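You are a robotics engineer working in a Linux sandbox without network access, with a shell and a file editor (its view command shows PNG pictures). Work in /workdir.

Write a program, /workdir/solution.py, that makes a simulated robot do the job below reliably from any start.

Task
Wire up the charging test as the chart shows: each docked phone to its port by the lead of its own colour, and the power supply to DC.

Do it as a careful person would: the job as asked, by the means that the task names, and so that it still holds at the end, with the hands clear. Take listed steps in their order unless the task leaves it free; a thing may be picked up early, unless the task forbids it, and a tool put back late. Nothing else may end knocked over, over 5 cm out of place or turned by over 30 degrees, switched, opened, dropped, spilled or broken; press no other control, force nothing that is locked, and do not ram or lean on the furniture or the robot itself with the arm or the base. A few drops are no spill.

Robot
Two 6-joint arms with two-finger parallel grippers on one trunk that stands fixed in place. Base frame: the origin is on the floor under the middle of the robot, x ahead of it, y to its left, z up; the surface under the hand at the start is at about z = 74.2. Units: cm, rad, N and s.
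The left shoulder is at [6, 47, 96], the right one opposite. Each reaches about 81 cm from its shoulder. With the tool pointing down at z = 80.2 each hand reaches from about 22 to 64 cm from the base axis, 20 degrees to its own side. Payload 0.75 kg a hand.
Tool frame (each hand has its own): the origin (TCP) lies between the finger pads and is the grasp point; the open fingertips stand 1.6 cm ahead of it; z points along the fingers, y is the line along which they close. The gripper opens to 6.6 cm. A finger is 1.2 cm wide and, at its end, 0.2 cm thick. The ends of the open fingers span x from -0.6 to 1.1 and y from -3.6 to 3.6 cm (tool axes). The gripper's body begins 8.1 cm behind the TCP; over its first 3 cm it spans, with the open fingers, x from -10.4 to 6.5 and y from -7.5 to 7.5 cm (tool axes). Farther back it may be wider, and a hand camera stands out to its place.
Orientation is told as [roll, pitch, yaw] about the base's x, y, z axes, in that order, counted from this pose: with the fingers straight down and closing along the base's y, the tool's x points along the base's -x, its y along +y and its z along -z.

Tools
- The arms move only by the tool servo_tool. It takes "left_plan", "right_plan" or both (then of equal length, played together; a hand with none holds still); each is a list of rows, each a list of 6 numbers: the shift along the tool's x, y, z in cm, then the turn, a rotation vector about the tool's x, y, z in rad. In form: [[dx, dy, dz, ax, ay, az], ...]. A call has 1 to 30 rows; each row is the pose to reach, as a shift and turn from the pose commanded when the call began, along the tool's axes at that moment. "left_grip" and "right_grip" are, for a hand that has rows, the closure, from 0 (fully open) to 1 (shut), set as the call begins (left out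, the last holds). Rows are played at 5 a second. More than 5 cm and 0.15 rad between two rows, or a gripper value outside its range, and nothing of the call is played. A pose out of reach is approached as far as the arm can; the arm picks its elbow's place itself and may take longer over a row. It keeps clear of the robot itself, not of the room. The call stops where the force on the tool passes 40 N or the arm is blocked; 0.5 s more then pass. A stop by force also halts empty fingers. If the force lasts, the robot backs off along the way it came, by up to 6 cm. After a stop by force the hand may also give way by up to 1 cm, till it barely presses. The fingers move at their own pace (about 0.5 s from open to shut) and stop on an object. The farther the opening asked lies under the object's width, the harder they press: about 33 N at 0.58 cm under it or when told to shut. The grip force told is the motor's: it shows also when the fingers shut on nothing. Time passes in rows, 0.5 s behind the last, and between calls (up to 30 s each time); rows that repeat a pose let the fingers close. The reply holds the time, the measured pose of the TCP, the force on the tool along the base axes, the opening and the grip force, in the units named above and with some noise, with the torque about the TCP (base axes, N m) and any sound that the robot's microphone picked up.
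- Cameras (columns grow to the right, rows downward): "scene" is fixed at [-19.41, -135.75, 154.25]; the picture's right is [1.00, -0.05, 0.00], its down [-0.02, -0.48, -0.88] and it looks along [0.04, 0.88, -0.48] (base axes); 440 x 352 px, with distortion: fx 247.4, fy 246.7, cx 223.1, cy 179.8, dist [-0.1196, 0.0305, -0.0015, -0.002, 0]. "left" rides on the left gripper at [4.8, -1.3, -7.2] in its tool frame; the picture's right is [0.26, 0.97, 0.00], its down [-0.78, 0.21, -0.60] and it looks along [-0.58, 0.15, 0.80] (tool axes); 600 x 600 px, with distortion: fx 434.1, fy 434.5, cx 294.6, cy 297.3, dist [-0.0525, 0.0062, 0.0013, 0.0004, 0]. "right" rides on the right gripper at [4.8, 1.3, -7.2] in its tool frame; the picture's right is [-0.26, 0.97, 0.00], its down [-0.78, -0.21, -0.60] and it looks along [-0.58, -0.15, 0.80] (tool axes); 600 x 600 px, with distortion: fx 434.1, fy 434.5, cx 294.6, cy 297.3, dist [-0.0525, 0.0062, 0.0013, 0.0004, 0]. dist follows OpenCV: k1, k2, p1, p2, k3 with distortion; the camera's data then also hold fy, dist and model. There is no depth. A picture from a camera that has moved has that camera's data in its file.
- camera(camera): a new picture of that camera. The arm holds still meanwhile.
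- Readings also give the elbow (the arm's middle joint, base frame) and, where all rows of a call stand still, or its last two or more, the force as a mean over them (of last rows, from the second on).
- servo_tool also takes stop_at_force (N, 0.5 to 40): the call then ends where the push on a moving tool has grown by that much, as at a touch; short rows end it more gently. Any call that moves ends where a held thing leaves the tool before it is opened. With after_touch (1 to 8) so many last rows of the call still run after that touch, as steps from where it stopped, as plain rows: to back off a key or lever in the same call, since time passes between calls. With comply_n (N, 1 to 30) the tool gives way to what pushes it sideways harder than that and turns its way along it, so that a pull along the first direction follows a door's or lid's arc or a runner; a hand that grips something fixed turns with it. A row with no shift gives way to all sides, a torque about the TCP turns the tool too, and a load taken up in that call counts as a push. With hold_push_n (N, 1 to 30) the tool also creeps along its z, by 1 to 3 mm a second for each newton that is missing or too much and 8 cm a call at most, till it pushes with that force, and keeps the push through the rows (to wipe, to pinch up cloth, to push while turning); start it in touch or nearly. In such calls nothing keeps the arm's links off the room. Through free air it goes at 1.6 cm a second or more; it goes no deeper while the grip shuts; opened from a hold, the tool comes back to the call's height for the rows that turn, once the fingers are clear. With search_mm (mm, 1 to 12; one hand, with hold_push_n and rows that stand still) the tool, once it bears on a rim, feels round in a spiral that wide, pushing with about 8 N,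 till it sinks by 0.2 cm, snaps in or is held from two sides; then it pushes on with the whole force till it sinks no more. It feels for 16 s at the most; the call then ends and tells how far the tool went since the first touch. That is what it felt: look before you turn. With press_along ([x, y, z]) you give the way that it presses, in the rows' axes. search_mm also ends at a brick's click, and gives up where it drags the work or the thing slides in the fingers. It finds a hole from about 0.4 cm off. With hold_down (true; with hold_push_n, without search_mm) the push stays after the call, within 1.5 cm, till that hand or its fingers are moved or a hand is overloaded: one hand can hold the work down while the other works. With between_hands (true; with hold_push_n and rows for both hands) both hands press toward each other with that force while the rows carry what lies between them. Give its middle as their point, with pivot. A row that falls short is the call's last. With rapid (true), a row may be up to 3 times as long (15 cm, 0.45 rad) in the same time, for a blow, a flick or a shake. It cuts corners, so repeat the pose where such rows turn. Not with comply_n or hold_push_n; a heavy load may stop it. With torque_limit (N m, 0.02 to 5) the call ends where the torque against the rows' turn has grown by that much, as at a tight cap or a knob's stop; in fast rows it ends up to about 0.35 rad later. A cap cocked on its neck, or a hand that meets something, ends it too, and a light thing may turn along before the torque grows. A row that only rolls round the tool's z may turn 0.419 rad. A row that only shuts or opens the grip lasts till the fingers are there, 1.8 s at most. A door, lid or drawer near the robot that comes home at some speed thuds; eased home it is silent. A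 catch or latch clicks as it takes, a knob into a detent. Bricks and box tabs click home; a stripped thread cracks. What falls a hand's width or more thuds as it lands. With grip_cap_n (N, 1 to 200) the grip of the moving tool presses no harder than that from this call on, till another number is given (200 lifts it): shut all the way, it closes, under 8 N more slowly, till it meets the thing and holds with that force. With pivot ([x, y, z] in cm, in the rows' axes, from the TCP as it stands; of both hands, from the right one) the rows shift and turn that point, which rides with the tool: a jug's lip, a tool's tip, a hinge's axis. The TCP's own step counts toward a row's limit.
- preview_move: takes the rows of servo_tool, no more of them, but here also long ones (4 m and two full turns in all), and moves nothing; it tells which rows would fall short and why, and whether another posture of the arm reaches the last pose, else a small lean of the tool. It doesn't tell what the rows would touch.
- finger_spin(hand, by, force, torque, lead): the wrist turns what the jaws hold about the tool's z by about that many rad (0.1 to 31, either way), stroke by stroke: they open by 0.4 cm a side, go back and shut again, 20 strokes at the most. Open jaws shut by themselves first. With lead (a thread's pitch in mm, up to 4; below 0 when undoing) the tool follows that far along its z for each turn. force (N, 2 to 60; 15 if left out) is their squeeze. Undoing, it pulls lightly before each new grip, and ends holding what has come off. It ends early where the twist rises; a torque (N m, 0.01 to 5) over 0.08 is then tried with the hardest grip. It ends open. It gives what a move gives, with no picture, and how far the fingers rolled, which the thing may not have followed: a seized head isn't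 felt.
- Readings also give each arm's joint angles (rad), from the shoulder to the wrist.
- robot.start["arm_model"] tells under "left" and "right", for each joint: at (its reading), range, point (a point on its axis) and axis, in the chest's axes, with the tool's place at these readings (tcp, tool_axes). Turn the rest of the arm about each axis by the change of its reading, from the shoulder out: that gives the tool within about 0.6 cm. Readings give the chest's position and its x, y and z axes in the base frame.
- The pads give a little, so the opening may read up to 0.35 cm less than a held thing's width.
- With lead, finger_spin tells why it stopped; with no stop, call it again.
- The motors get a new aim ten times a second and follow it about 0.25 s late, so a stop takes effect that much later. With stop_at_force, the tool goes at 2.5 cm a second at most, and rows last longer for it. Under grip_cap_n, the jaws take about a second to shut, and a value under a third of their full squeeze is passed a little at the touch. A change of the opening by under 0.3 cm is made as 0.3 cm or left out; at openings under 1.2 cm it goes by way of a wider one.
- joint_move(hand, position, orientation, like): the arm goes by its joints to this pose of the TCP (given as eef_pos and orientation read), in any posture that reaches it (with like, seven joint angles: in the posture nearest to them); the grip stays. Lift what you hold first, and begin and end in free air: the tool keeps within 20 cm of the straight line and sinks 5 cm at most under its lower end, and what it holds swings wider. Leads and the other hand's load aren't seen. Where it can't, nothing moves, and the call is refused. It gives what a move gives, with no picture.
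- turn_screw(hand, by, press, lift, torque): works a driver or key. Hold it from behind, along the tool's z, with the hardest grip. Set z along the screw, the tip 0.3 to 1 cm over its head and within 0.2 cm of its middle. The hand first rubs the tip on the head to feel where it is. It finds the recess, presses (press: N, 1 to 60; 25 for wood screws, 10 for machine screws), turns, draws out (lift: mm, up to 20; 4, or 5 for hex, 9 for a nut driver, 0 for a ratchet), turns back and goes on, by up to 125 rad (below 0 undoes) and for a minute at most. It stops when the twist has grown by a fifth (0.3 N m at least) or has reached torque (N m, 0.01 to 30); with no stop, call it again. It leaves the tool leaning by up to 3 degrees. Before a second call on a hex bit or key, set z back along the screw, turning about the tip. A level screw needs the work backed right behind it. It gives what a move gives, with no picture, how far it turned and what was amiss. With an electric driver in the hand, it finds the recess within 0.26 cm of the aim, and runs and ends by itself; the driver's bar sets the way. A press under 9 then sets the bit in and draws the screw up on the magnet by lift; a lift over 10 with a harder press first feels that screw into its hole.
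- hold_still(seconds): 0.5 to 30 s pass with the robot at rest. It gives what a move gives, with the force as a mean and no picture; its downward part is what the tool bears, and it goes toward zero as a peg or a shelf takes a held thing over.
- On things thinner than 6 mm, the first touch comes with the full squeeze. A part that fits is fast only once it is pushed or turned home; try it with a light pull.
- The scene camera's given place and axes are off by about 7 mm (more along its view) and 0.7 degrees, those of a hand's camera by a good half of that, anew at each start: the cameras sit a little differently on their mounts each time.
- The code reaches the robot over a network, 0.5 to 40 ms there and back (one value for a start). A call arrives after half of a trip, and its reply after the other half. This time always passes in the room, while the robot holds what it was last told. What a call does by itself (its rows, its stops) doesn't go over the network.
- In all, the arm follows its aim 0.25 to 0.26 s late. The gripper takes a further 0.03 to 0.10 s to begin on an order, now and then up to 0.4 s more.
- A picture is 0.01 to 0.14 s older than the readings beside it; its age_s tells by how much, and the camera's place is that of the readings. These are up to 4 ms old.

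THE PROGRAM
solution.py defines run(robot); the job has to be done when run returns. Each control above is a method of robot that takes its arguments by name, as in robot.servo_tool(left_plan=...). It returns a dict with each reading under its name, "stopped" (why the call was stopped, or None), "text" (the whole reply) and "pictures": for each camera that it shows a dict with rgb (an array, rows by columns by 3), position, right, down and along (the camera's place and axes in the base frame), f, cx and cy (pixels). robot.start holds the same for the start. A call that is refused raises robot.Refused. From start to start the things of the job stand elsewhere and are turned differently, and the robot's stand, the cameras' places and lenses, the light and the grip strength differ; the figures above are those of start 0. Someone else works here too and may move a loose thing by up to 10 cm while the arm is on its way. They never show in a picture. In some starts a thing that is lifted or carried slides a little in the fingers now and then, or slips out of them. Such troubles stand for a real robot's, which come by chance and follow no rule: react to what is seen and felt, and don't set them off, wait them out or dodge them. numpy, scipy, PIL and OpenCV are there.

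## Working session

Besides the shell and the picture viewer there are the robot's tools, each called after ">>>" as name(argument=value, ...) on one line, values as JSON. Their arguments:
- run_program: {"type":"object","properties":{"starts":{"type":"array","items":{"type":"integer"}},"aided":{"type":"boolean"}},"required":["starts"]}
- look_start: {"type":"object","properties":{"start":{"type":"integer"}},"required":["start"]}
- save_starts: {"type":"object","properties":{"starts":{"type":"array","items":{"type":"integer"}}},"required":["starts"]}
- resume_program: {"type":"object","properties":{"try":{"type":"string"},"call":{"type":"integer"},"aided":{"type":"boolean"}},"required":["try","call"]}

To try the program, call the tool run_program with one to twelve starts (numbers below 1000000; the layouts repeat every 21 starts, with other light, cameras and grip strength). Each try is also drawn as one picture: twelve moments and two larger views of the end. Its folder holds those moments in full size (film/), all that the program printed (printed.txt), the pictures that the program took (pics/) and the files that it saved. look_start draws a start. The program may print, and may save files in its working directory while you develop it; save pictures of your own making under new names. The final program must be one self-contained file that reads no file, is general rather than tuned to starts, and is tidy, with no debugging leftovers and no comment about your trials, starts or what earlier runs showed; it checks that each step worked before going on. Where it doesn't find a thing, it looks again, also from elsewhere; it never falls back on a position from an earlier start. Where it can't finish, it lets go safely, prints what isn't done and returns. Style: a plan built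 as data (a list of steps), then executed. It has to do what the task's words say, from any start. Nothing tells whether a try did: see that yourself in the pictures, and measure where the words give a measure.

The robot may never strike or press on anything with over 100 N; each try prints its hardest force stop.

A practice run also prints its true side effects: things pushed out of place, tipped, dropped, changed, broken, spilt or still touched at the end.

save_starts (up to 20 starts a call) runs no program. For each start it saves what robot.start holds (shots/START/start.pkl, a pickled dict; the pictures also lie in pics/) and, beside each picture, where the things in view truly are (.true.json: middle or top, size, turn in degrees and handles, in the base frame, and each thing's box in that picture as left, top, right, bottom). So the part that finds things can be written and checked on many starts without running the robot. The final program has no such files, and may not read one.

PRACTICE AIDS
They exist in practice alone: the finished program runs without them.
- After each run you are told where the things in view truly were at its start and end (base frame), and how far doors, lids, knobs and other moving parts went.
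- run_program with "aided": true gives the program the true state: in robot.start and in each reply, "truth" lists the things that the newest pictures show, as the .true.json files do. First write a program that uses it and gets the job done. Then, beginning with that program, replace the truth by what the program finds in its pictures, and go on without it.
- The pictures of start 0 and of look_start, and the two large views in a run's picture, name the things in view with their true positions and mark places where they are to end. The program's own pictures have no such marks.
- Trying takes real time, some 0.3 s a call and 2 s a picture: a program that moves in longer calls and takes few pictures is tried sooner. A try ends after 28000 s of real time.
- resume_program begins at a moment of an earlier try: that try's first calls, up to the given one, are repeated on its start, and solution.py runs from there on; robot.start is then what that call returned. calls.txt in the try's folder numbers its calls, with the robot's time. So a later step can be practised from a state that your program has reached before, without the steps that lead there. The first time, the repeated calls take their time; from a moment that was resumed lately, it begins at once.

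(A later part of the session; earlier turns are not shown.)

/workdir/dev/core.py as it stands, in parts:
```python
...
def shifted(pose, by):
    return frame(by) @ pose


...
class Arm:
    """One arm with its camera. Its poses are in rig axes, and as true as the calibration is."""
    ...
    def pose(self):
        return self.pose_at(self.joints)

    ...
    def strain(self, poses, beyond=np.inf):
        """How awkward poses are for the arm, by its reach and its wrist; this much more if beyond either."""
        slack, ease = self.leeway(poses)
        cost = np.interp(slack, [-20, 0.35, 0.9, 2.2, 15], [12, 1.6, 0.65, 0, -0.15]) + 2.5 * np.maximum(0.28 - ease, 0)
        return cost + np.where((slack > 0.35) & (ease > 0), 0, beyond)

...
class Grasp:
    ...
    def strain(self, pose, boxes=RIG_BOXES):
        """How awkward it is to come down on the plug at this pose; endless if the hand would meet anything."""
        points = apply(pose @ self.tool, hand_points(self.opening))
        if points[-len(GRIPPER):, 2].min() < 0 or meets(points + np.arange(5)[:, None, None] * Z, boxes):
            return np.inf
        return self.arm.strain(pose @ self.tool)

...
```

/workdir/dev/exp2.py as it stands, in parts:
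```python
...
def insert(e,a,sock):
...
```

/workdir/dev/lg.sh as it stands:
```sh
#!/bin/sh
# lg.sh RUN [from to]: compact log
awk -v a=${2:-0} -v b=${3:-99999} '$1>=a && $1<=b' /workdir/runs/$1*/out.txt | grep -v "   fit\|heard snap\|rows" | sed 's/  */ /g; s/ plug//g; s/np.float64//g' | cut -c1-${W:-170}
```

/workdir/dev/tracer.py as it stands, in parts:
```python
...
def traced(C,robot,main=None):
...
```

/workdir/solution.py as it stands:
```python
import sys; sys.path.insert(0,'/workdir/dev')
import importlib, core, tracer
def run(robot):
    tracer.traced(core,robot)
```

View /workdir/dev/z.png

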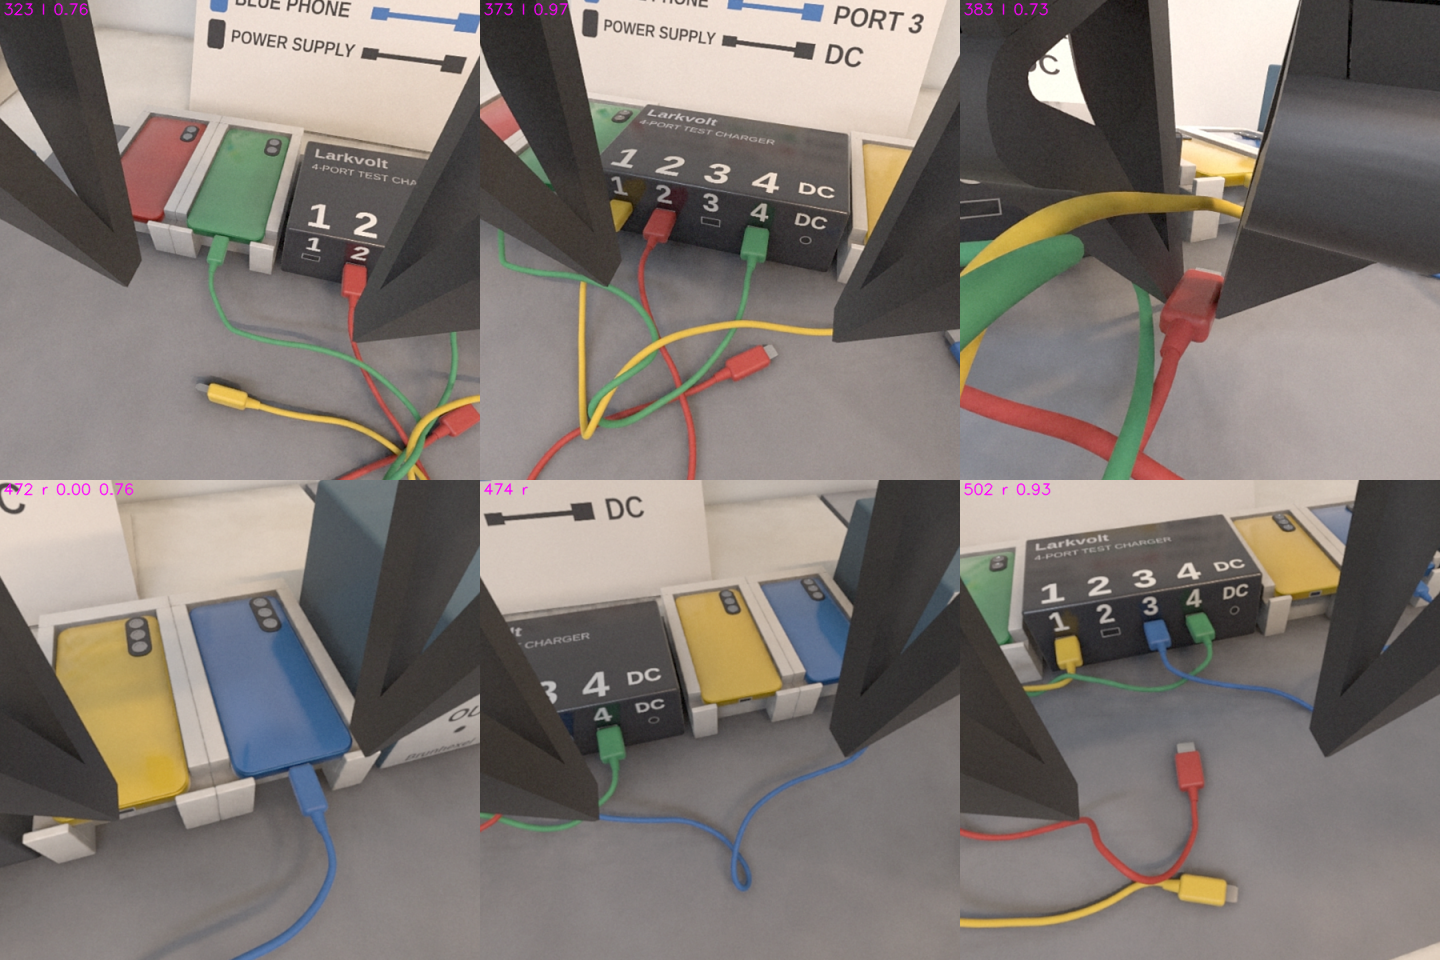

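>>> run_program(starts=[19,21,24,25,26,27,28,29,30,31,32,33])

```text
start 19: the program ran to its end; ended at 581 s after 453 calls; force stops 0; side effects: none; picture: runs/032_start19/film.png
truly, at the start (base frame, cm): red lead middle [38.4, -12.2, 74.4]; red slim plug middle [50.0, -9.5, 74.6], turned -99.0 degrees; red wide plug middle [48.6, -18.4, 74.6], turned -101.0 degrees; green lead middle [38.4, 18.6, 74.4]; green slim plug middle [50.2, 19.8, 74.6], turned -106.0 degrees; green wide plug middle [47.8, 11.1, 74.6], turned -106.0 degrees; yellow lead middle [32.0, -2.8, 74.1]; yellow slim plug middle [43.9, -2.2, 74.6], turned -110.0 degrees; yellow wide plug middle [40.9, -10.7, 74.7], turned -107.0 degrees; blue lead middle [29.9, -21.7, 74.0]; blue slim plug middle [39.5, -14.7, 74.6], turned -75.0 degrees; blue wide plug middle [41.7, -23.5, 74.6], turned -76.0 degrees; black lead middle [38.1, -38.7, 74.4]; black round plug middle [49.6, -35.2, 74.7], turned -95.0 degrees; black round plug middle [48.7, -44.2, 74.7], turned -95.0 degrees; docked phone middle [63.3, -28.9, 77.6], turned -96.0 degrees
truly, at the end (base frame, cm): red lead middle [48.3, 0.5, 75.6]; red slim plug middle [59.5, 9.7, 77.6], turned -96.0 degrees; green lead middle [47.1, -6.6, 75.8]; green slim plug middle [58.5, 0.8, 77.6], turned -97.0 degrees; blue lead middle [49.2, -22.8, 76.1]; blue slim plug middle [54.2, -36.8, 77.6], turned -101.0 degrees; black lead middle [45.7, -32.8, 75.8]; black round plug middle [53.1, -46.9, 77.4], turned -96.0 degrees; short parts rest middle [53.4, 36.6, 74.8], turned -96.0 degrees; docked phone middle [62.3, -37.9, 77.6], turned -97.0 degrees; docked phone middle [63.3, -29.0, 77.6], turned -96.0 degrees; stripped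 phone frame middle [61.4, 58.3, 76.6], turned -96.0 degrees; freshly glued phone middle [46.0, -74.8, 76.1], turned -96.0 degrees

start 21: the program ran to its end; ended at 618 s after 473 calls; force stops 0; side effects: none; picture: runs/032_start21/film.png
truly, at the start (base frame, cm): red lead middle [38.0, -4.5, 74.4]; red slim plug middle [49.9, -3.6, 74.6], turned -108.0 degrees; red wide plug middle [47.2, -12.2, 74.6], turned -108.0 degrees; green lead middle [35.2, 26.4, 74.4]; green slim plug middle [46.9, 28.8, 74.6], turned -100.0 degrees; green wide plug middle [45.4, 20.0, 74.6], turned -100.0 degrees; yellow lead middle [31.2, 4.6, 74.3]; yellow slim plug middle [43.2, 5.4, 74.6], turned -109.0 degrees; yellow wide plug middle [40.0, -3.4, 74.7], turned -107.0 degrees; blue lead middle [28.0, -13.7, 74.3]; blue slim plug middle [38.3, -7.6, 74.6], turned -83.0 degrees; blue wide plug middle [39.5, -16.7, 74.6], turned -82.0 degrees; black lead middle [35.1, -27.1, 74.4]; black round plug middle [46.5, -30.9, 74.7], turned -131.0 degrees; black round plug middle [40.7, -37.7, 74.7], turned -131.0 degrees; docked phone middle [62.3, 6.9, 77.6], turned -97.0 degrees
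truly, at the end (base frame, cm): red lead middle [44.0, 7.3, 75.6]; red slim plug middle [55.4, 16.8, 77.6], turned -97.0 degrees; red wide plug middle [53.0, -3.0, 77.4], turned -98.0 degrees; green lead middle [42.8, 0.7, 75.9]; green slim plug middle [54.3, 7.9, 77.6], turned -98.0 degrees; green wide plug middle [52.1, -10.0, 77.4], turned -98.0 degrees; yellow lead middle [42.7, -7.4, 76.0]; yellow wide plug middle [53.4, 0.5, 77.4], turned 83.0 degrees; blue lead middle [44.8, -15.5, 76.5]; blue slim plug middle [49.5, -29.8, 77.6], turned -100.0 degrees; blue wide plug middle [52.5, -6.5, 77.4], turned -96.0 degrees; black lead middle [41.1, -25.4, 75.7]; black round plug middle [48.3, -39.8, 77.4], turned -96.0 degrees; short parts rest middle [49.6, 43.7, 74.8], turned -97.0 degrees; phone battery middle [52.8, 40.7, 75.7], turned -97.0 degrees; freshly glued phone middle [40.8, -67.5, 76.1], turned -97.0 degrees

start 24: the program ran to its end; ended at 576 s after 452 calls; force stops 0; side effects: none; picture: runs/032_start24/film.png
truly, at the start (base frame, cm): red lead middle [34.6, -18.7, 74.5]; red slim plug middle [42.3, -9.4, 74.6], turned -60.0 degrees; red wide plug middle [46.3, -17.5, 74.6], turned -64.0 degrees; green lead middle [37.3, 19.8, 74.4]; green slim plug middle [49.2, 20.7, 74.6], turned -108.0 degrees; green wide plug middle [46.5, 12.1, 74.6], turned -108.0 degrees; yellow lead middle [29.8, 0.0, 74.1]; yellow slim plug middle [41.1, -3.7, 74.6], turned -130.0 degrees; yellow wide plug middle [35.4, -10.6, 74.6], turned -130.0 degrees; blue lead middle [27.6, -25.5, 74.2]; blue slim plug middle [37.8, -19.3, 74.6], turned -84.0 degrees; blue wide plug middle [39.2, -28.2, 74.6], turned -81.0 degrees; black lead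 middle [34.3, -38.0, 74.4]; black round plug middle [46.2, -39.3, 74.7], turned -118.0 degrees; black round plug middle [42.0, -47.2, 74.7], turned -118.0 degrees; docked phone middle [58.3, -37.4, 77.6], turned -97.0 degrees
truly, at the end (base frame, cm): red lead middle [45.0, -0.9, 75.7]; red slim plug middle [55.7, 10.2, 77.6], turned -96.0 degrees; green lead middle [43.3, -5.6, 75.8]; green slim plug middle [54.7, 1.3, 77.6], turned -98.0 degrees; blue lead middle [49.6, -21.0, 78.0]; blue slim plug middle [50.3, -36.4, 77.6], turned -99.0 degrees; black lead middle [41.7, -32.2, 75.8]; black round plug middle [49.1, -46.4, 77.4], turned -96.0 degrees; speaker cover middle [44.8, 33.2, 75.6], turned -97.0 degrees; short parts rest middle [49.8, 37.1, 74.8], turned -97.0 degrees; phone battery middle [53.0, 34.1, 75.7], turned -97.0 degrees; docked phone middle [58.3, -37.4, 77.6], turned -97.0 degrees; stripped phone frame middle [57.9, 58.8, 76.6], turned -97.0 degrees; docked phone middle [59.4, -28.5, 77.6], turned -97.0 degrees; freshly glued phone middle [41.8, -74.2, 76.1], turned -97.0 degrees

start 25: the program ran to its end; ended at 608 s after 496 calls; force stops 0; side effects: none; picture: runs/032_start25/film.png
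truly, at the start (base frame, cm): red lead middle [31.8, 11.9, 74.5]; red slim plug middle [43.7, 10.2, 74.6], turned -121.0 degrees; red wide plug middle [39.1, 2.5, 74.6], turned -121.0 degrees; green lead middle [39.0, 36.6, 74.4]; green slim plug middle [50.4, 40.1, 74.6], turned -95.0 degrees; green wide plug middle [49.7, 31.1, 74.6], turned -95.0 degrees; yellow lead middle [32.2, 19.0, 74.5]; yellow slim plug middle [42.1, 26.0, 74.6], turned -79.0 degrees; yellow wide plug middle [43.9, 17.1, 74.7], turned -78.0 degrees; blue lead middle [30.4, -3.3, 74.4]; blue slim plug middle [42.2, -3.2, 74.6], turned -112.0 degrees; blue wide plug middle [39.0, -11.6, 74.6], turned -112.0 degrees; black lead middle [26.1, -19.9, 74.4]; black round plug middle [37.9, -17.8, 74.7], turned -102.0 degrees; black round plug middle [36.0, -26.6, 74.7], turned -102.0 degrees; docked phone middle [53.8, -11.7, 77.6], turned -104.0 degrees
truly, at the end (base frame, cm): red lead middle [45.1, 15.6, 77.5]; red slim plug middle [55.1, 27.1, 77.6], turned -104.0 degrees; red wide plug middle [50.3, 7.7, 77.4], turned -103.0 degrees; green lead middle [43.2, 9.1, 76.8]; green slim plug middle [52.8, 18.3, 77.6], turned -101.0 degrees; green wide plug middle [48.7, 0.9, 77.4], turned -105.0 degrees; yellow lead middle [42.7, 3.8, 76.6]; yellow wide plug middle [51.2, 11.1, 77.4], turned 76.0 degrees; blue lead middle [40.2, -5.9, 76.1]; blue wide plug middle [49.4, 4.2, 77.4], turned -99.0 degrees; black lead middle [35.9, -13.0, 75.7]; black round plug middle [41.4, -28.2, 77.4], turned -104.0 degrees; freshly glued phone middle [30.7, -54.9, 76.1], turned -104.0 degrees; lilac back glass middle [40.4, -57.3, 75.7], turned -104.0 degrees; ribbed wooden rest middle [40.4, -57.3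, 74.9], turned -104.0 degrees; end stop middle [27.7, -65.0, 75.0], turned -104.0 degrees

start 26: the program ran to its end; ended at 590 s after 474 calls; force stops 0; side effects: none; picture: runs/032_start26/film.png
truly, at the start (base frame, cm): red lead middle [34.2, -0.1, 74.5]; red slim plug middle [44.4, 5.9, 74.6], turned -80.0 degrees; red wide plug middle [45.9, -2.9, 74.6], turned -81.0 degrees; green lead middle [45.2, 27.9, 74.4]; green slim plug middle [56.6, 24.3, 74.6], turned -129.0 degrees; green wide plug middle [50.9, 17.4, 74.6], turned -130.0 degrees; yellow lead middle [36.6, 6.4, 74.4]; yellow slim plug middle [47.9, 10.2, 74.6], turned -93.0 degrees; yellow wide plug middle [47.4, 1.2, 74.6], turned -94.0 degrees; blue lead middle [32.9, -22.1, 74.4]; blue slim plug middle [44.5, -19.6, 74.6], turned -100.0 degrees; blue wide plug middle [43.0, -28.4, 74.6], turned -100.0 degrees; black lead middle [26.0, -19.4, 74.4]; black round plug middle [37.1, -23.7, 74.7], turned -133.0 degrees; black round plug middle [31.0, -30.3, 74.7], turned -133.0 degrees; docked phone middle [56.4, -24.5, 77.6], turned -99.0 degrees
truly, at the end (base frame, cm): red lead middle [42.9, 5.8, 75.6]; red slim plug middle [54.7, 14.3, 77.6], turned -98.0 degrees; green lead middle [41.6, -0.7, 75.9]; green slim plug middle [53.2, 5.5, 77.6], turned -100.0 degrees; yellow lead middle [41.1, -9.5, 76.3]; blue lead middle [42.1, -19.4, 76.1]; blue slim plug middle [47.0, -32.0, 77.6], turned -101.0 degrees; black lead middle [38.6, -27.4, 75.9]; black round plug middle [45.3, -42.0, 77.4], turned -98.0 degrees; short parts rest middle [50.0, 41.4, 74.8], turned -99.0 degrees; phone battery middle [53.0, 38.3, 75.7], turned -99.0 degrees; docked phone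 middle [55.0, -33.4, 77.6], turned -100.0 degrees; freshly glued phone middle [36.7, -69.4, 76.1], turned -99.0 degrees; docked phone middle [56.4, -24.5, 77.6], turned -100.0 degrees; lilac back glass middle [46.6, -71.0, 75.7], turned -99.0 degrees; ribbed wooden rest middle [46.6, -71.0, 74.9], turned -99.0 degrees

start 27: the program ran to its end; ended at 617 s after 474 calls; force stops 0; side effects: none; picture: runs/032_start27/film.png
truly, at the start (base frame, cm): red lead middle [38.5, -18.8, 74.4]; red slim plug middle [50.0, -15.6, 74.6], turned -95.0 degrees; red wide plug middle [49.0, -24.5, 74.6], turned -97.0 degrees; green lead middle [29.5, 17.1, 73.8]; green slim plug middle [41.2, 15.7, 74.6], turned -119.0 degrees; green wide plug middle [37.0, 7.8, 74.6], turned -119.0 degrees; yellow lead middle [37.6, 0.3, 74.4]; yellow slim plug middle [48.1, 5.8, 74.6], turned -84.0 degrees; yellow wide plug middle [49.1, -3.2, 74.6], turned -84.0 degrees; blue lead middle [28.7, -14.1, 74.1]; blue slim plug middle [40.6, -12.5, 74.6], turned -105.0 degrees; blue wide plug middle [38.1, -21.4, 74.7], turned -105.0 degrees; black lead middle [29.9, -43.4, 74.4]; black round plug middle [39.2, -35.8, 74.7], turned -73.0 degrees; black round plug middle [41.9, -44.4, 74.7], turned -73.0 degrees; speaker cover middle [44.6, 35.1, 75.6], turned -95.0 degrees
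truly, at the end (base frame, cm): red lead middle [45.1, 2.1, 75.5]; red slim plug middle [56.1, 12.4, 77.6], turned -95.0 degrees; green lead middle [44.0, -4.4, 75.8]; green slim plug middle [55.2, 3.5, 77.6], turned -94.0 degrees; yellow lead middle [47.4, -11.6, 76.4]; blue lead middle [46.7, -21.0, 76.1]; blue slim plug middle [51.8, -34.3, 77.6], turned -97.0 degrees; black lead middle [43.1, -30.3, 75.6]; black round plug middle [50.8, -44.4, 77.4], turned -95.0 degrees; short parts rest middle [49.4, 39.1, 74.8], turned -95.0 degrees; phone battery middle [52.7, 36.2, 75.7], turned -95.0 degrees; docked phone middle [59.8, -35.1, 77.6], turned -95.0 degrees; stripped phone frame middle [57.0, 61.0, 76.6], turned -95.0 degrees; docked phone middle [60.7, -26.2, 77.6], turned -95.0 degrees; freshly glued phone middle [44.3, -72.4, 76.1], turned -95.0 degrees

start 28: the program ran to its end; ended at 634 s after 511 calls; force stops 0; side effects: none; picture: runs/032_start28/film.png
truly, at the start (base frame, cm): red lead middle [28.5, 8.8, 74.5]; red slim plug middle [37.0, 18.0, 74.6], turned -63.0 degrees; red wide plug middle [40.4, 8.4, 74.6], turned -70.0 degrees; green lead middle [24.5, 29.1, 74.4]; green slim plug middle [34.7, 35.2, 74.6], turned -81.0 degrees; green wide plug middle [36.2, 26.4, 74.6], turned -81.0 degrees; yellow lead middle [30.8, 24.7, 74.4]; yellow slim plug middle [40.0, 32.3, 74.6], turned -73.0 degrees; yellow wide plug middle [42.8, 23.7, 74.6], turned -73.0 degrees; blue lead middle [33.3, 10.0, 74.5]; blue slim plug middle [44.8, 12.6, 74.6], turned -100.0 degrees; blue wide plug middle [43.4, 3.6, 74.6], turned -98.0 degrees; black lead middle [33.0, -5.1, 74.4]; black round plug middle [45.0, -4.5, 74.7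], turned -109.0 degrees; black round plug middle [42.1, -13.0, 74.7], turned -109.0 degrees; docked phone middle [56.1, -4.4, 77.6], turned -90.0 degrees
truly, at the end (base frame, cm): red lead middle [42.5, 18.6, 77.1]; red wide plug middle [48.2, 13.7, 77.4], turned -91.0 degrees; green lead middle [37.7, 16.4, 75.8]; green slim plug middle [48.3, 24.6, 77.6], turned -90.0 degrees; green wide plug middle [48.2, 6.7, 77.4], turned -94.0 degrees; yellow lead middle [38.9, 8.2, 76.3]; yellow slim plug middle [48.1, -4.3, 77.6], turned -92.0 degrees; yellow wide plug middle [48.3, 17.1, 77.4], turned 91.0 degrees; blue lead middle [38.7, -0.7, 75.8]; blue wide plug middle [48.2, 10.2, 77.4], turned 90.0 degrees; black lead middle [38.8, -9.8, 76.2]; black round plug middle [48.1, 3.1, 77.4], turned -88.0 degrees; freshly glued phone middle [43.8, -51.8, 76.1], turned -90.0 degrees; short parts rest middle [39.4, 59.7, 74.8], turned -90.0 degrees; end stop middle [43.2, -62.3, 75.0], turned -90.0 degrees; docked phone middle [56.4, 33.6, 77.6], turned -90.0 degrees

start 29: the program ran to its end; ended at 578 s after 461 calls; force stops 0; side effects: none; picture: runs/032_start29/film.png
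truly, at the start (base frame, cm): red lead middle [32.9, -4.1, 74.4]; red slim plug middle [44.5, -1.3, 74.6], turned -98.0 degrees; red wide plug middle [43.3, -10.2, 74.6], turned -98.0 degrees; green lead middle [30.0, 24.1, 74.4]; green slim plug middle [41.6, 27.0, 74.6], turned -98.0 degrees; green wide plug middle [40.4, 18.1, 74.6], turned -98.0 degrees; yellow lead middle [26.7, 2.0, 74.4]; yellow slim plug middle [38.6, 1.7, 74.6], turned -114.0 degrees; yellow wide plug middle [35.1, -6.6, 74.6], turned -113.0 degrees; blue lead middle [30.7, -21.5, 74.4]; blue slim plug middle [40.8, -15.3, 74.6], turned -80.0 degrees; blue wide plug middle [42.4, -24.1, 74.6], turned -80.0 degrees; black lead middle [25.4, -27.2, 74.4]; black round plug middle [36.3, -22.1, 74.7], turned -87.0 degrees; black round plug middle [36.8, -31.1, 74.7], turned -87.0 degrees; docked phone middle [57.3, -31.2, 77.6], turned -93.0 degrees
truly, at the end (base frame, cm): red lead middle [40.7, 6.5, 75.7]; red slim plug middle [51.4, 16.1, 77.6], turned -92.0 degrees; green lead middle [40.1, -1.0, 75.8]; green slim plug middle [50.9, 7.2, 77.6], turned -93.0 degrees; yellow lead middle [40.7, -12.2, 76.2]; blue lead middle [43.1, -20.0, 76.3]; blue slim plug middle [49.3, -30.8, 77.6], turned -93.0 degrees; black lead middle [40.3, -26.8, 76.6]; black round plug middle [48.8, -40.8, 77.3], turned -91.0 degrees; short parts rest middle [43.5, 42.5, 74.8], turned -93.0 degrees; phone battery middle [46.9, 39.8, 75.7], turned -93.0 degrees; docked phone middle [57.4, -31.2, 77.6], turned -93.0 degrees; stripped phone frame middle [50.0, 64.7, 76.6], turned -93.0 degrees; freshly glued phone middle [43.5, -69.1, 76.1], turned -93.0 degrees; docked phone middle [57.7, -22.2, 77.6],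 turned -92.0 degrees; lilac back glass middle [53.5, -69.5, 75.7], turned -93.0 degrees

start 30: the program ran to its end; ended at 565 s after 457 calls; force stops 0; side effects: none; picture: runs/032_start30/film.png
truly, at the start (base frame, cm): red lead middle [34.6, 7.5, 74.5]; red slim plug middle [46.7, 10.7, 74.6], turned -106.0 degrees; red wide plug middle [44.4, 2.0, 74.6], turned -106.0 degrees; green lead middle [24.1, 26.7, 74.0]; green slim plug middle [35.2, 30.8, 74.6], turned -92.0 degrees; green wide plug middle [35.0, 21.8, 74.6], turned -92.0 degrees; yellow lead middle [26.8, 7.2, 74.3]; yellow slim plug middle [36.7, 13.8, 74.6], turned -79.0 degrees; yellow wide plug middle [38.6, 5.0, 74.6], turned -79.0 degrees; blue lead middle [33.0, -7.7, 74.4]; blue slim plug middle [44.5, -4.4, 74.6], turned -96.0 degrees; blue wide plug middle [43.6, -13.4, 74.6], turned -96.0 degrees; black lead middle [34.8, -19.6, 74.4]; black round plug middle [46.7, -17.9, 74.7], turned -104.0 degrees; black round plug middle [44.5, -26.6, 74.7], turned -104.0 degrees; docked phone middle [58.1, 20.8, 77.6], turned -89.0 degrees
truly, at the end (base frame, cm): red lead middle [39.9, 18.5, 75.7]; red wide plug middle [50.1, 9.8, 77.4], turned -91.0 degrees; green lead middle [39.6, 11.8, 75.9]; green slim plug middle [50.0, 20.7, 77.6], turned -89.0 degrees; green wide plug middle [50.2, 2.8, 77.4], turned -92.0 degrees; yellow lead middle [42.9, 3.7, 76.4]; yellow slim plug middle [50.2, -8.2, 77.6], turned -92.0 degrees; yellow wide plug middle [50.1, 13.2, 77.4], turned -87.0 degrees; blue lead middle [43.5, -5.6, 76.2]; blue wide plug middle [50.2, 6.2, 77.4], turned -88.0 degrees; black lead middle [41.3, -13.6, 75.8]; black round plug middle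 [50.2, -0.8, 77.4], turned -87.0 degrees; short parts rest middle [40.6, 55.7, 74.8], turned -89.0 degrees; freshly glued phone middle [46.7, -55.8, 76.1], turned -89.0 degrees; docked phone middle [58.0, 29.8, 77.6], turned -89.0 degrees; end stop middle [46.2, -66.3, 75.0], turned -89.0 degrees

start 31: the program ran to its end; ended at 531 s after 432 calls; force stops 0; side effects: none; picture: runs/032_start31/film.png
truly, at the start (base frame, cm): red lead middle [36.2, 1.0, 74.8]; red slim plug middle [48.1, 2.1, 74.6], turned -107.0 degrees; red wide plug middle [45.5, -6.5, 74.6], turned -107.0 degrees; green lead middle [39.9, 22.5, 74.4]; green slim plug middle [50.5, 19.7, 74.6], turned -117.0 degrees; green wide plug middle [46.5, 11.7, 74.6], turned -117.0 degrees; yellow lead middle [30.8, 6.8, 74.4]; yellow slim plug middle [40.1, 14.2, 74.6], turned -74.0 degrees; yellow wide plug middle [42.7, 5.6, 74.6], turned -74.0 degrees; blue lead middle [27.1, -10.1, 74.3]; blue slim plug middle [38.9, -11.7, 74.6], turned -120.0 degrees; blue wide plug middle [34.4, -19.6, 74.6], turned -120.0 degrees; black lead middle [24.4, -26.0, 74.3]; black round plug middle [36.4, -26.9, 74.7], turned -116.0 degrees; black round plug middle [32.4, -35.0, 74.7], turned -116.0 degrees; docked phone middle [61.7, 8.6, 77.6], turned -98.0 degrees
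truly, at the end (base frame, cm): red lead middle [43.4, 9.9, 76.0]; red slim plug middle [55.1, 18.8, 77.6], turned -98.0 degrees; red wide plug middle [52.1, -1.0, 77.4], turned -98.0 degrees; green lead middle [42.4, 4.0, 75.7]; green slim plug middle [53.7, 9.8, 77.6], turned -98.0 degrees; green wide plug middle [51.1, -7.9, 77.4], turned -100.0 degrees; yellow lead middle [41.4, -5.9, 76.0]; yellow wide plug middle [52.5, 2.4, 77.4], turned 83.0 degrees; blue lead middle [40.8, -14.5, 76.8]; blue wide plug middle [51.6, -4.6, 77.4], turned -96.0 degrees; black lead middle [39.7, -23.2, 75.9]; black round plug middle [46.7, -37.6, 77.4], turned -98.0 degrees; short parts rest middle [49.9, 45.8, 74.8], turned -98.0 degrees; phone battery middle [53.0, 42.7, 75.7], turned -98.0 degrees; freshly glued phone middle [38.5, -65.2, 76.1], turned -98.0 degrees; docked phone middle [56.1, -29.0, 77.6], turned -98.0 degrees

start 32: the program ran to its end; ended at 554 s after 438 calls; force stops 0; side effects: none; picture: runs/032_start32/film.png
truly, at the start (base frame, cm): red lead middle [31.3, 12.2, 74.4]; red slim plug middle [43.1, 11.7, 74.6], turned -114.0 degrees; red wide plug middle [39.5, 3.5, 74.6], turned -114.0 degrees; green lead middle [24.3, 30.2, 73.9]; green slim plug middle [35.0, 35.3, 74.6], turned -87.0 degrees; green wide plug middle [35.6, 26.3, 74.7], turned -87.0 degrees; yellow lead middle [32.4, 27.6, 74.4]; yellow slim plug middle [44.2, 26.4, 74.6], turned -118.0 degrees; yellow wide plug middle [40.0, 18.4, 74.6], turned -118.0 degrees; blue lead middle [28.9, -0.9, 74.4]; blue slim plug middle [40.7, -1.1, 74.6], turned -113.0 degrees; blue wide plug middle [37.3, -9.4, 74.6], turned -113.0 degrees; black lead middle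 [26.3, -20.8, 74.4]; black round plug middle [36.7, -14.8, 74.7], turned -82.0 degrees; black round plug middle [37.9, -23.8, 74.7], turned -82.0 degrees; docked phone middle [56.8, -8.2, 77.6], turned -95.0 degrees
truly, at the end (base frame, cm): red lead middle [43.5, 16.3, 76.3]; red wide plug middle [50.3, 10.4, 77.4], turned -94.0 degrees; green lead middle [41.3, 9.5, 75.7]; green slim plug middle [51.1, 21.3, 77.6], turned -93.0 degrees; green wide plug middle [49.7, 3.3, 77.4], turned -91.0 degrees; yellow lead middle [42.0, 6.6, 76.9]; yellow slim plug middle [48.8, -7.4, 77.6], turned -99.0 degrees; yellow wide plug middle [50.6, 13.9, 77.4], turned -94.0 degrees; blue lead middle [42.3, -4.9, 76.3]; blue wide plug middle [50.0, 6.9, 77.4], turned -92.0 degrees; black lead middle [39.5, -12.1, 75.8]; black round plug middle [49.4, -0.1, 77.4], turned -94.0 degrees; freshly glued phone middle [40.9, -54.5, 76.1], turned -95.0 degrees; phone battery middle [48.3, 54.1, 75.7], turned -95.0 degrees; short parts rest middle [45.0, 57.0, 74.8], turned -95.0 degrees; lilac back glass middle [50.9, -55.4, 75.7], turned -95.0 degrees

start 33: the program ran to its end; ended at 716 s after 564 calls; force stops 0; side effects: none; picture: runs/032_start33/film.png
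truly, at the start (base frame, cm): red lead middle [38.9, -15.5, 74.4]; red slim plug middle [49.5, -10.0, 74.6], turned -84.0 degrees; red wide plug middle [50.4, -18.9, 74.6], turned -84.0 degrees; green lead middle [30.7, 6.5, 73.5]; green slim plug middle [39.9, 13.9, 74.6], turned -73.0 degrees; green wide plug middle [42.5, 5.3, 74.6], turned -73.0 degrees; yellow lead middle [38.0, 7.2, 74.4]; yellow slim plug middle [50.5, 5.6, 74.6], turned -127.0 degrees; yellow wide plug middle [45.2, -1.6, 74.6], turned -127.0 degrees; blue lead middle [35.9, -27.3, 74.4]; blue slim plug middle [46.9, -22.7, 74.6], turned -88.0 degrees; blue wide plug middle [47.1, -31.6, 74.6], turned -101.0 degrees; black lead middle [34.0, -39.7, 74.4]; black round plug middle [45.7, -36.3, 74.7], turned -103.0 degrees; black round plug middle [44.3, -45.3, 74.7], turned -96.0 degrees; docked phone middle [61.1, -30.1, 77.6], turned -99.0 degrees
truly, at the end (base frame, cm): red lead middle [48.0, 1.9, 75.9]; red slim plug middle [59.3, 8.7, 77.6], turned -97.0 degrees; green lead middle [46.2, -7.5, 75.7]; green slim plug middle [57.9, -0.2, 77.6], turned -98.0 degrees; yellow lead middle [46.3, -19.2, 76.5]; yellow slim plug middle [53.1, -28.6, 77.6], turned -104.0 degrees; blue lead middle [46.8, -25.6, 76.4]; blue slim plug middle [51.6, -37.6, 77.6], turned -101.0 degrees; black lead middle [43.6, -32.2, 75.9]; black round plug middle [50.1, -47.5, 77.4], turned -99.0 degrees; short parts rest middle [54.8, 35.9, 74.8], turned -99.0 degrees; docked phone middle [59.6, -39.0, 77.6], turned -99.0 degrees; docked phone middle [61.2, -30.1, 77.6], turned -100.0 degrees; freshly glued phone middle [41.4, -74.9, 76.1], turned -99.0 degrees; stripped phone frame middle [63.9, 57.1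, 76.6], turned -99.0 degrees
243 green wide plug into port 4: the fingers did not close on it
```

```bash
cd /workdir/dev && cat > odd.sh <<'E'
#!/bin/sh
# odd.sh RUN: only the steps with something unusual
sh sm.sh $1 | awk '/^##/{printf "%s%s",(n++?"\n":""),$2; next} /^final/{m=0; for(i=2;i<=NF;i++){v=substr($i,5)+0; if(v>m)m=v}; printf " | max %s",m; next} {c=gsub(/\[/,"["); if(c>2||/!|STOP|FAIL|<|TRACE|ABANDON|P2[357]/) printf "\n   %s",$0}'; echo
E
sh odd.sh 032
```

```text
032_start19 | max 0.18
032_start21
   383 bla.roun: [r30 -9,-28,-58] P23+1 | max 0.09
032_start24 | max 0.12
032_start25
   165 yel.slim: [l10 cord-2 drag7 -14,19,15]>-21,20,29 [l30 s0.9 -19,21,22]>-12,-18,-58 [r30 -13,-17,-44] P19
   366 red.slim: [l22 drag3 -1,23,8] <pop@375> P15 | max 0.18
032_start26 | max 0.16
032_start27 | max 0.23
032_start28
   284 yel.wide: [l30 drag4 -5,11,48] <pop@300> P15
   418 bla.roun: [r36 -9,-28,-62] P23+9 | max 0.16
032_start29 | max 0.1
032_start30 | max 0.17
032_start31 | max 0.23
032_start32 | max 0.24
032_start33
   231 gre.wide: [r10 cord-6 drag2 -17,17,26] !!243:the fingers did not close on it [r10 cord-6 drag2 -18,17,29]>-24,16,49 [l22 drag4 -19,16,-26]>-18,5,-57 [r30 g -17,5,-23] P15
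   317 yel.slim: [l30 -9,19,19]>-16,22,47 [r36 g -17,22,64] pFAIL P17
   399 gre.slim: [l22 -21,24,94]>-14,6,-29 [l46 -14,6,-26] pFAIL P15 | max 0.21
```

```bash
cd /workdir/dev && sh sm.sh 032_start28; sh sm.sh 032_start25 | sed -n 8,11p; W=260 sh lg.sh 032_start33 335 480 | grep "approach\|push\|gripped\|pick"; W=260 sh lg.sh 032_start28 418 460 | grep "approach\|push\|gripped\|pick"
```

```text
## 032_start28 510 calls
18 bla.roun: [r30 -7,-23,-19]>-9,-35,-53
34 bla.roun: [r36 s0.2 -4,-15,-14]>-9,-27,-60
52 red.slim: [l30 -12,8,28] P15
88 blu.slim: [l30 -5,3,-9]>-9,-16,-64 [r22 -9,-16,-65] P15
139 red.wide: [l22 -9,-1,-44] P17
176 blu.wide: [l30 -5,-9,28] P19
216 gre.wide: [l30 -13,16,9] P15
250 yel.slim: [l36 -9,22,29] P15
284 yel.wide: [l30 drag4 -5,11,48] <pop@300> P15
322 gre.slim: [l30 -15,23,80] P15
370 red.slim: [l22 g -3,20,69] P17
418 bla.roun: [r36 -9,-28,-62] P23+9
457 bla.roun: [r30 -9,-35,-57] P21
final reds0.07 blus0.03 redw0.05 bluw0.06 grew0.16 yels0.09 yelw0.07 gres0.06 blar0.12
282 gre.slim: [l22 -9,35,9] P15
317 gre.wide: [l30 -8,26,33] P17 ?red.s0.29@355 ?red.s0.29@357 ?red.s0.26@359
366 red.slim: [l22 drag3 -1,23,8] <pop@375> P15
411 bla.roun: [r30 g drag4 -7,-24,2] P15
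 337 pick right tilt 36 spot [0.6 0. ] gap 0.35 drag 0.0 [-16.68 22.01 0.45 -2.19 0.82 63.56]
 346 gripped 1.16 [-0.12 0.12 -0.06 -0.93 3.1 0.17]
 362 approach True [-0.04 0.02 0.03] slack 19.3
 372 push False 4:0.15,0.01,0.03 8:0.22,0.03,0.03 12:0.25,0.01,0.05 15:0.39,-0.01,0.04 15:0.41,0.00,0.03 17:0.53,-0.02,0.02 17:0.80,-0.01,0.07 17:1.00,-0.01,0.07 17:1.15,0.01,0.04 17:1.15,0.02,0.02
 388 approach True [-0.02 -0.07 0.04] slack 19.4
 395 push True 4:0.11,-0.09,0.08 8:0.27,-0.11,0.04 12:0.32,-0.12,0.04 15:0.39,-0.08,0.05 15:0.39,-0.09,0.05 17:0.71,-0.06,0.16 17:0.72,0.06,0.15
 404 pick left tilt 22 spot [0.6 0. ] gap 0.7 drag 0.0 [-20.61 24.02 0.39 0.1 -0.06 94.33]
 412 gripped 1.19 [-0.09 -0.17 0.01 2.53 -0.28 0.11]
 418 pick left tilt 46 spot [0.6 0. ] gap 0.7 drag 0.0 [-13.74 6.09 0.4 -0.11 0.76 -25.82]
 426 gripped 1.19 [ 0.02 0.07 -0.05 0.19 -0.42 0.19]
 441 approach True [-0.03 0.08 -0.07] slack 1.3
 443 push False 4:0.15,0.32,-0.08 4:0.14,0.37,-0.10
 458 approach True [0. 0.03 0.05] slack 1.3
 464 push True 4:0.17,0.07,-0.01 8:0.27,0.13,-0.03 12:0.37,0.02,-0.04 15:0.48,-0.03,-0.05 15:0.79,0.00,0.12 15:0.76,-0.03,-0.03
 477 pick right tilt 30 spot [0.6 0. ] gap 0.7 drag 4.3 [ -7.62 -23.16 0.53 0.35 0.7 -3.41]
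 420 pick right tilt 36 spot [0.6 0. ] gap 0.7 drag 0.0 [ -9.06 -27.91 0.55 -3.84 0.69 -61.87]
 428 gripped 1.09 [-0.03 -0.01 -0.02 -2.4 1.35 -0.11]
 442 approach True [-0.04 -0.06 0.06] slack 2.3
 453 push True 4:0.19,0.01,-0.00 8:0.31,-0.03,-0.01 12:0.39,0.01,0.01 15:0.56,0.01,-0.03 15:0.56,0.01,-0.04 17+2:0.59,0.03,-0.04 19+5:0.68,0.06,-0.06 19+5:0.68,0.06,-0.06 21+7:0.70,0.06,-0.05 23+9:0.99,0.05,-0.03 23+9:0.93,0.04,0.04
 459 pick right tilt 30 spot [0.6 0. ] gap 0.7 drag 0.0 [ -8.98 -34.69 0.62 -4.92 0.82 -56.76]
```

```bash
cd /workdir/dev && cat > stub_fault.py <<'E'
import sys; sys.path.insert(0,'/workdir/dev')
import core as C, tracer, numpy as np
def run(robot):
    rng=np.random.default_rng(int(abs(robot.start['left_eef_pos'][0])*1000)); S={'n':0,'arm':None}
    pick,play,choose=C.pick_up,C.Arm.play,C.choose
    def pick2(b,g,s):
        o=pick(b,g,s)
        S['n']=int(rng.choice([1,2,2,3,6])) if rng.random()<.35 else 0; S['arm']=g.arm
        return o
    def play2(a,path,opening=None):
        if opening is not None: S['n']=0
        if S['n'] and a is S['arm']:
            S['n']-=1
            if S['n']==0:
                k=int(rng.integers(1,len(path)+1)); play(a,path[:k]); C.print('INJECT drop at',a.pose[:3,3].round(0))
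                play(a,[a.aim]*4,3.0); play(a,[a.aim]*4,0); return play(a,path[k-1:])
        return play(a,path,opening)
    def choose2(b,arms,link,*x,**k):
        s,v,g,d=choose(b,arms,link,*x,**k)
        if v is not None and rng.random()<.2:
            t=rng.uniform(0,6.28); dlt=rng.uniform(1,8)*np.array([np.cos(t),np.sin(t),0]); p=C.shifted(s.pose,dlt)
            if g.strain(p,b.boxes)<np.inf and p[0,3]>-23: s.pose=p; C.print('INJECT shift',dlt.round(1))
        return s,v,g,d
    C.pick_up,C.Arm.play,C.choose=pick2,play2,choose2
    try: tracer.traced(C,robot)
    finally: C.pick_up,C.Arm.play,C.choose=pick,play,choose
E
cp stub_fault.py ../solution.py
```

```text
(no output)
```

>>> run_program(starts=[22,35,36,38])

```text
start 22: the program ran to its end; ended at 596 s after 482 calls; force stops 0; side effects: none; picture: runs/033_start22/film.png
truly, at the start (base frame, cm): red lead middle [34.9, 4.8, 74.6]; red slim plug middle [46.0, 9.0, 74.6], turned -92.0 degrees; red wide plug middle [45.9, 0.0, 74.7], turned -92.0 degrees; green lead middle [29.1, 25.4, 74.0]; green slim plug middle [40.5, 28.7, 74.6], turned -96.0 degrees; green wide plug middle [39.6, 19.7, 74.7], turned -96.0 degrees; yellow lead middle [37.1, 17.2, 74.4]; yellow slim plug middle [47.7, 22.6, 74.6], turned -85.0 degrees; yellow wide plug middle [48.5, 13.7, 74.6], turned -85.0 degrees; blue lead middle [35.1, -2.5, 74.4]; blue slim plug middle [46.6, -5.1, 74.6], turned -125.0 degrees; blue wide plug middle [41.5, -12.6, 74.6], turned -125.0 degrees; black lead middle [26.8, -19.1, 74.4]; black round plug middle [38.7, -20.8, 74.7], turned -120.0 degrees; black round plug middle [34.2, -28.6, 74.7], turned -120.0 degrees; docked phone middle [58.8, -11.5,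 77.6], turned -97.0 degrees
truly, at the end (base frame, cm): red lead middle [44.2, 17.6, 75.7]; red wide plug middle [53.1, 7.4, 77.4], turned -95.0 degrees; green lead middle [42.9, 10.9, 75.7]; green slim plug middle [54.5, 18.3, 77.6], turned -97.0 degrees; green wide plug middle [52.2, 0.6, 77.4], turned -101.0 degrees; yellow lead middle [45.8, 3.3, 76.5]; yellow slim plug middle [50.8, -10.4, 77.6], turned -100.0 degrees; yellow wide plug middle [53.6, 10.8, 77.4], turned -96.0 degrees; blue lead middle [44.2, -6.8, 76.1]; blue wide plug middle [52.6, 3.8, 77.4], turned -93.0 degrees; black lead middle [41.0, -14.9, 75.9]; black round plug middle [51.7, -3.1, 77.4], turned -95.0 degrees; freshly glued phone middle [40.7, -57.0, 76.1], turned -97.0 degrees; short parts rest middle [50.1, 54.2, 74.8], turned -97.0 degrees; phone battery middle [53.2, 51.2, 75.7], turned -97.0 degrees; lilac back glass middle [50.6, -58.3, 75.7], turned -97.0 degrees
32 INJECT drop at [-8. 14.  7.]
37 red slim plug into the red phone: it is no longer squarely in the fingers
39 INJECT shift [ 2.3 -0.2  0. ]
75 INJECT shift [-0.9 -1.2  0. ]
231 INJECT shift [-3.1  1.2  0. ]
242 yellow slim plug into the yellow phone: the fingers did not close on it
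244 INJECT shift [-1.3  2.9  0. ]
250 yellow slim plug into the yellow phone: it is not where it was seen

start 35: the program ran to its end; ended at 694 s after 549 calls; force stops 0; side effects: none; picture: runs/033_start35/film.png
truly, at the start (base frame, cm): red lead middle [35.2, 14.9, 74.5]; red slim plug middle [48.3, 18.9, 74.6], turned -91.0 degrees; red wide plug middle [43.9, 9.1, 74.6], turned -90.0 degrees; green lead middle [35.2, 42.3, 74.4]; green slim plug middle [46.1, 46.9, 74.6], turned -89.0 degrees; green wide plug middle [46.4, 38.0, 74.6], turned -89.0 degrees; yellow lead middle [34.5, 30.3, 74.4]; yellow slim plug middle [45.6, 34.4, 74.6], turned -92.0 degrees; yellow wide plug middle [45.4, 25.4, 74.6], turned -92.0 degrees; blue lead middle [33.2, 4.3, 74.4]; blue slim plug middle [42.3, 12.0, 74.6], turned -75.0 degrees; blue wide plug middle [45.1, 3.5, 74.6], turned -72.0 degrees; black lead middle [33.2, -20.1, 74.4]; black round plug middle [41.1, -11.1, 74.7], turned -63.0 degrees; black round plug middle [45.2, -19.2, 74.7], turned -63.0 degrees; docked phone middle [60.1, 0.1, 77.6], turned -86.0 degrees
truly, at the end (base frame, cm): red lead middle [41.0, 24.8, 75.3]; red wide plug middle [51.0, 17.6, 77.4], turned -85.0 degrees; green lead middle [43.4, 17.0, 77.7]; green wide plug middle [51.3, 10.6, 77.4], turned 92.0 degrees; yellow lead middle [41.9, 11.4, 76.1]; yellow slim plug middle [52.1, -0.4, 77.6], turned -87.0 degrees; yellow wide plug middle [50.8, 21.1, 77.4], turned 94.0 degrees; blue lead middle [46.8, 5.4, 76.7]; blue wide plug middle [51.2, 14.1, 77.4], turned -85.0 degrees; black lead middle [43.4, -6.6, 75.7]; black round plug middle [51.5, 7.1, 77.4], turned -86.0 degrees; freshly glued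 phone middle [51.0, -48.1, 76.1], turned -86.0 degrees; phone battery middle [42.7, 60.5, 75.7], turned -86.0 degrees; short parts rest middle [39.0, 62.9, 74.8], turned -86.0 degrees; docked phone middle [57.7, 38.0, 77.6], turned -86.0 degrees; end stop middle [51.2, -58.6, 75.0], turned -86.0 degrees
87 INJECT drop at [-5. 23.  5.]
92 red slim plug into the red phone: it is no longer squarely in the fingers
369 INJECT drop at [-7. -3.  5.]
375 green wide plug into port 4: it is no longer squarely in the fingers
491 INJECT drop at [ -5. -33.   4.]
496 black round plug into the supply: it is no longer squarely in the fingers

start 36: the program ran to its end; ended at 1002 s after 767 calls; force stops 0; side effects: none; picture: runs/033_start36/film.png
truly, at the start (base frame, cm): red lead middle [33.9, 7.2, 74.6]; red slim plug middle [45.7, 8.0, 74.6], turned -110.0 degrees; red wide plug middle [42.9, -0.6, 74.6], turned -109.0 degrees; green lead middle [29.0, 34.8, 74.4]; green slim plug middle [40.9, 34.9, 74.6], turned -111.0 degrees; green wide plug middle [37.6, 26.5, 74.6], turned -111.0 degrees; yellow lead middle [34.9, 15.5, 74.4]; yellow slim plug middle [43.9, 23.3, 74.6], turned -71.0 degrees; yellow wide plug middle [46.9, 14.8, 74.6], turned -71.0 degrees; blue lead middle [37.2, -16.0, 74.5]; blue slim plug middle [46.2, -8.7, 74.6], turned -67.0 degrees; blue wide plug middle [49.7, -17.0, 74.6], turned -67.0 degrees; black lead middle [30.5, -16.4, 74.1]; black round plug middle [42.5, -15.6, 74.7], turned -108.0 degrees; black round plug middle [39.6, -24.2, 74.7], turned -108.0 degrees; docked phone middle [63.3, -8.9, 77.6], turned -79.0 degrees
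truly, at the end (base frame, cm): red lead middle [40.5, 14.0, 75.7]; red slim plug middle [48.2, 26.9, 77.6], turned -79.0 degrees; red wide plug middle [52.0, 7.3, 77.4], turned -80.0 degrees; green lead middle [41.2, 7.4, 75.8]; green slim plug middle [49.9, 18.1, 77.6], turned -79.0 degrees; green wide plug middle [53.2, 0.4, 77.4], turned -82.0 degrees; yellow lead middle [45.5, 0.7, 75.8]; yellow wide plug middle [51.3, 10.6, 77.4], turned 103.0 degrees; blue lead middle [50.4, -9.8, 76.1]; blue wide plug middle [52.7, 3.7, 77.4], turned -75.0 degrees; black lead middle [50.5, -16.6, 76.7]; black round plug middle [58.9, -29.1, 77.4], turned -79.0 degrees; short parts rest middle [34.5, 50.7, 74.8], turned -79.0 degrees; docked phone middle [56.2, 28.4, 77.6], turned -79.0 degrees; stripped phone frame middle [35.7, 73.9, 76.6], turned -79.0 degrees; docked phone middle [57.9, 19.6, 77.6], turned -79.0 degrees
20 INJECT shift [-0.1  1.6  0. ]
52 INJECT shift [6.  0.5 0. ]
58 blue wide plug into port 3: it is not where it was seen
120 INJECT drop at [ -9. -19.   7.]
125 blue slim plug into the blue phone: it is no longer squarely in the fingers
138 INJECT drop at [ -8. -23.   7.]
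143 blue slim plug into the blue phone: it is no longer squarely in the fingers
216 INJECT drop at [-15.  -8.   2.]
262 INJECT shift [1.7 1.8 0. ]
266 red slim plug into the red phone: it is not where it was seen
461 INJECT drop at [-7. 14.  6.]
467 green slim plug into the green phone: it is no longer squarely in the fingers
538 INJECT shift [ 1.5 -3.4  0. ]
548 yellow slim plug into the yellow phone: the fingers did not close on it
564 yellow slim plug into the yellow phone: the right arm was stopped on its way
697 INJECT drop at [ -8. -33.   6.]
703 black round plug into the supply: it is no longer squarely in the fingers
705 INJECT shift [3.8 0.9 0. ]
709 black round plug into the supply: it is not where it was seen
711 INJECT shift [-4.3  4.1  0. ]
720 black round plug into the supply: the fingers did not close on it

start 38: the program ran to its end; ended at 925 s after 717 calls; force stops 0; side effects: none; picture: runs/033_start38/film.png
truly, at the start (base frame, cm): red lead middle [30.2, -5.5, 74.4]; red slim plug middle [39.9, 1.3, 74.6], turned -77.0 degrees; red wide plug middle [42.0, -7.5, 74.6], turned -77.0 degrees; green lead middle [30.4, 22.3, 74.4]; green slim plug middle [38.5, 31.0, 74.6], turned -65.0 degrees; green wide plug middle [42.4, 22.8, 74.6], turned -65.0 degrees; yellow lead middle [34.5, 1.6, 74.4]; yellow slim plug middle [45.7, 5.7, 74.6], turned -92.0 degrees; yellow wide plug middle [45.5, -3.3, 74.6], turned -92.0 degrees; blue lead middle [24.8, -10.7, 74.1]; blue slim plug middle [35.8, -5.9, 74.6], turned -89.0 degrees; blue wide plug middle [36.0, -14.9, 74.6], turned -89.0 degrees; black lead middle [30.2, -28.7, 74.4]; black round plug middle [42.2, -27.8, 74.7], turned -107.0 degrees; black round plug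 middle [39.5, -36.4, 74.7], turned -107.0 degrees; docked phone middle [56.9, 12.6, 77.6], turned -85.0 degrees
truly, at the end (base frame, cm): red lead middle [38.8, 9.6, 75.6]; red slim plug middle [48.0, 20.9, 77.6], turned -84.0 degrees; red wide plug middle [49.9, 0.9, 77.4], turned -86.0 degrees; green lead middle [39.2, 2.6, 75.7]; green slim plug middle [48.8, 11.9, 77.6], turned -84.0 degrees; green wide plug middle [50.5, -6.0, 77.4], turned -87.0 degrees; yellow lead middle [40.6, -6.4, 75.8]; yellow wide plug middle [49.6, 4.4, 77.4], turned 97.0 degrees; blue lead middle [44.8, -12.2, 76.6]; blue wide plug middle [50.2, -2.6, 77.4], turned -83.0 degrees; black lead middle [43.1, -23.5, 75.8]; black round plug middle [53.4, -35.9, 77.4], turned -84.0 degrees; short parts rest middle [36.5, 45.9, 74.8], turned -85.0 degrees; stripped phone frame middle [39.9, 68.8, 76.6], turned -85.0 degrees; freshly glued phone middle [52.0, -64.7, 76.1], turned -85.0 degrees; docked phone middle [60.5, -25.2, 77.6], turned -85.0 degrees
66 INJECT drop at [-7. 23.  7.]
71 red slim plug into the red phone: it is no longer squarely in the fingers
85 INJECT drop at [-7. 23.  6.]
91 red slim plug into the red phone: it is no longer squarely in the fingers
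105 INJECT drop at [-6. 24.  5.]
111 red slim plug into the red phone: it is no longer squarely in the fingers
130 INJECT drop at [-3. 23.  5.]
141 red slim plug into the red phone: it is no longer squarely in the fingers
249 INJECT drop at [-4.  4.  5.]
254 red wide plug into port 2: it is no longer squarely in the fingers
289 INJECT drop at [-4.  3.  5.]
299 red wide plug into port 2: it is no longer squarely in the fingers
318 INJECT shift [1.3 1.  0. ]
409 INJECT drop at [-15.  -7.   2.]
431 INJECT drop at [-5. -4.  5.]
436 green wide plug into port 4: it is no longer squarely in the fingers
449 green wide plug into port 4: the fingers did not close on it
452 INJECT shift [-0.7 -1.9  0. ]
578 INJECT shift [ 4.7 -1.9  0. ]
582 black round plug into port DC: it is not where it was seen
594 INJECT drop at [-8. -7.  8.]
599 black round plug into port DC: it is no longer squarely in the fingers
638 INJECT shift [-3.5 -3.3  0. ]
642 black round plug into the supply: it is not where it was seen
665 INJECT drop at [ -4. -34.   4.]
670 black round plug into the supply: it is no longer squarely in the fingers
```

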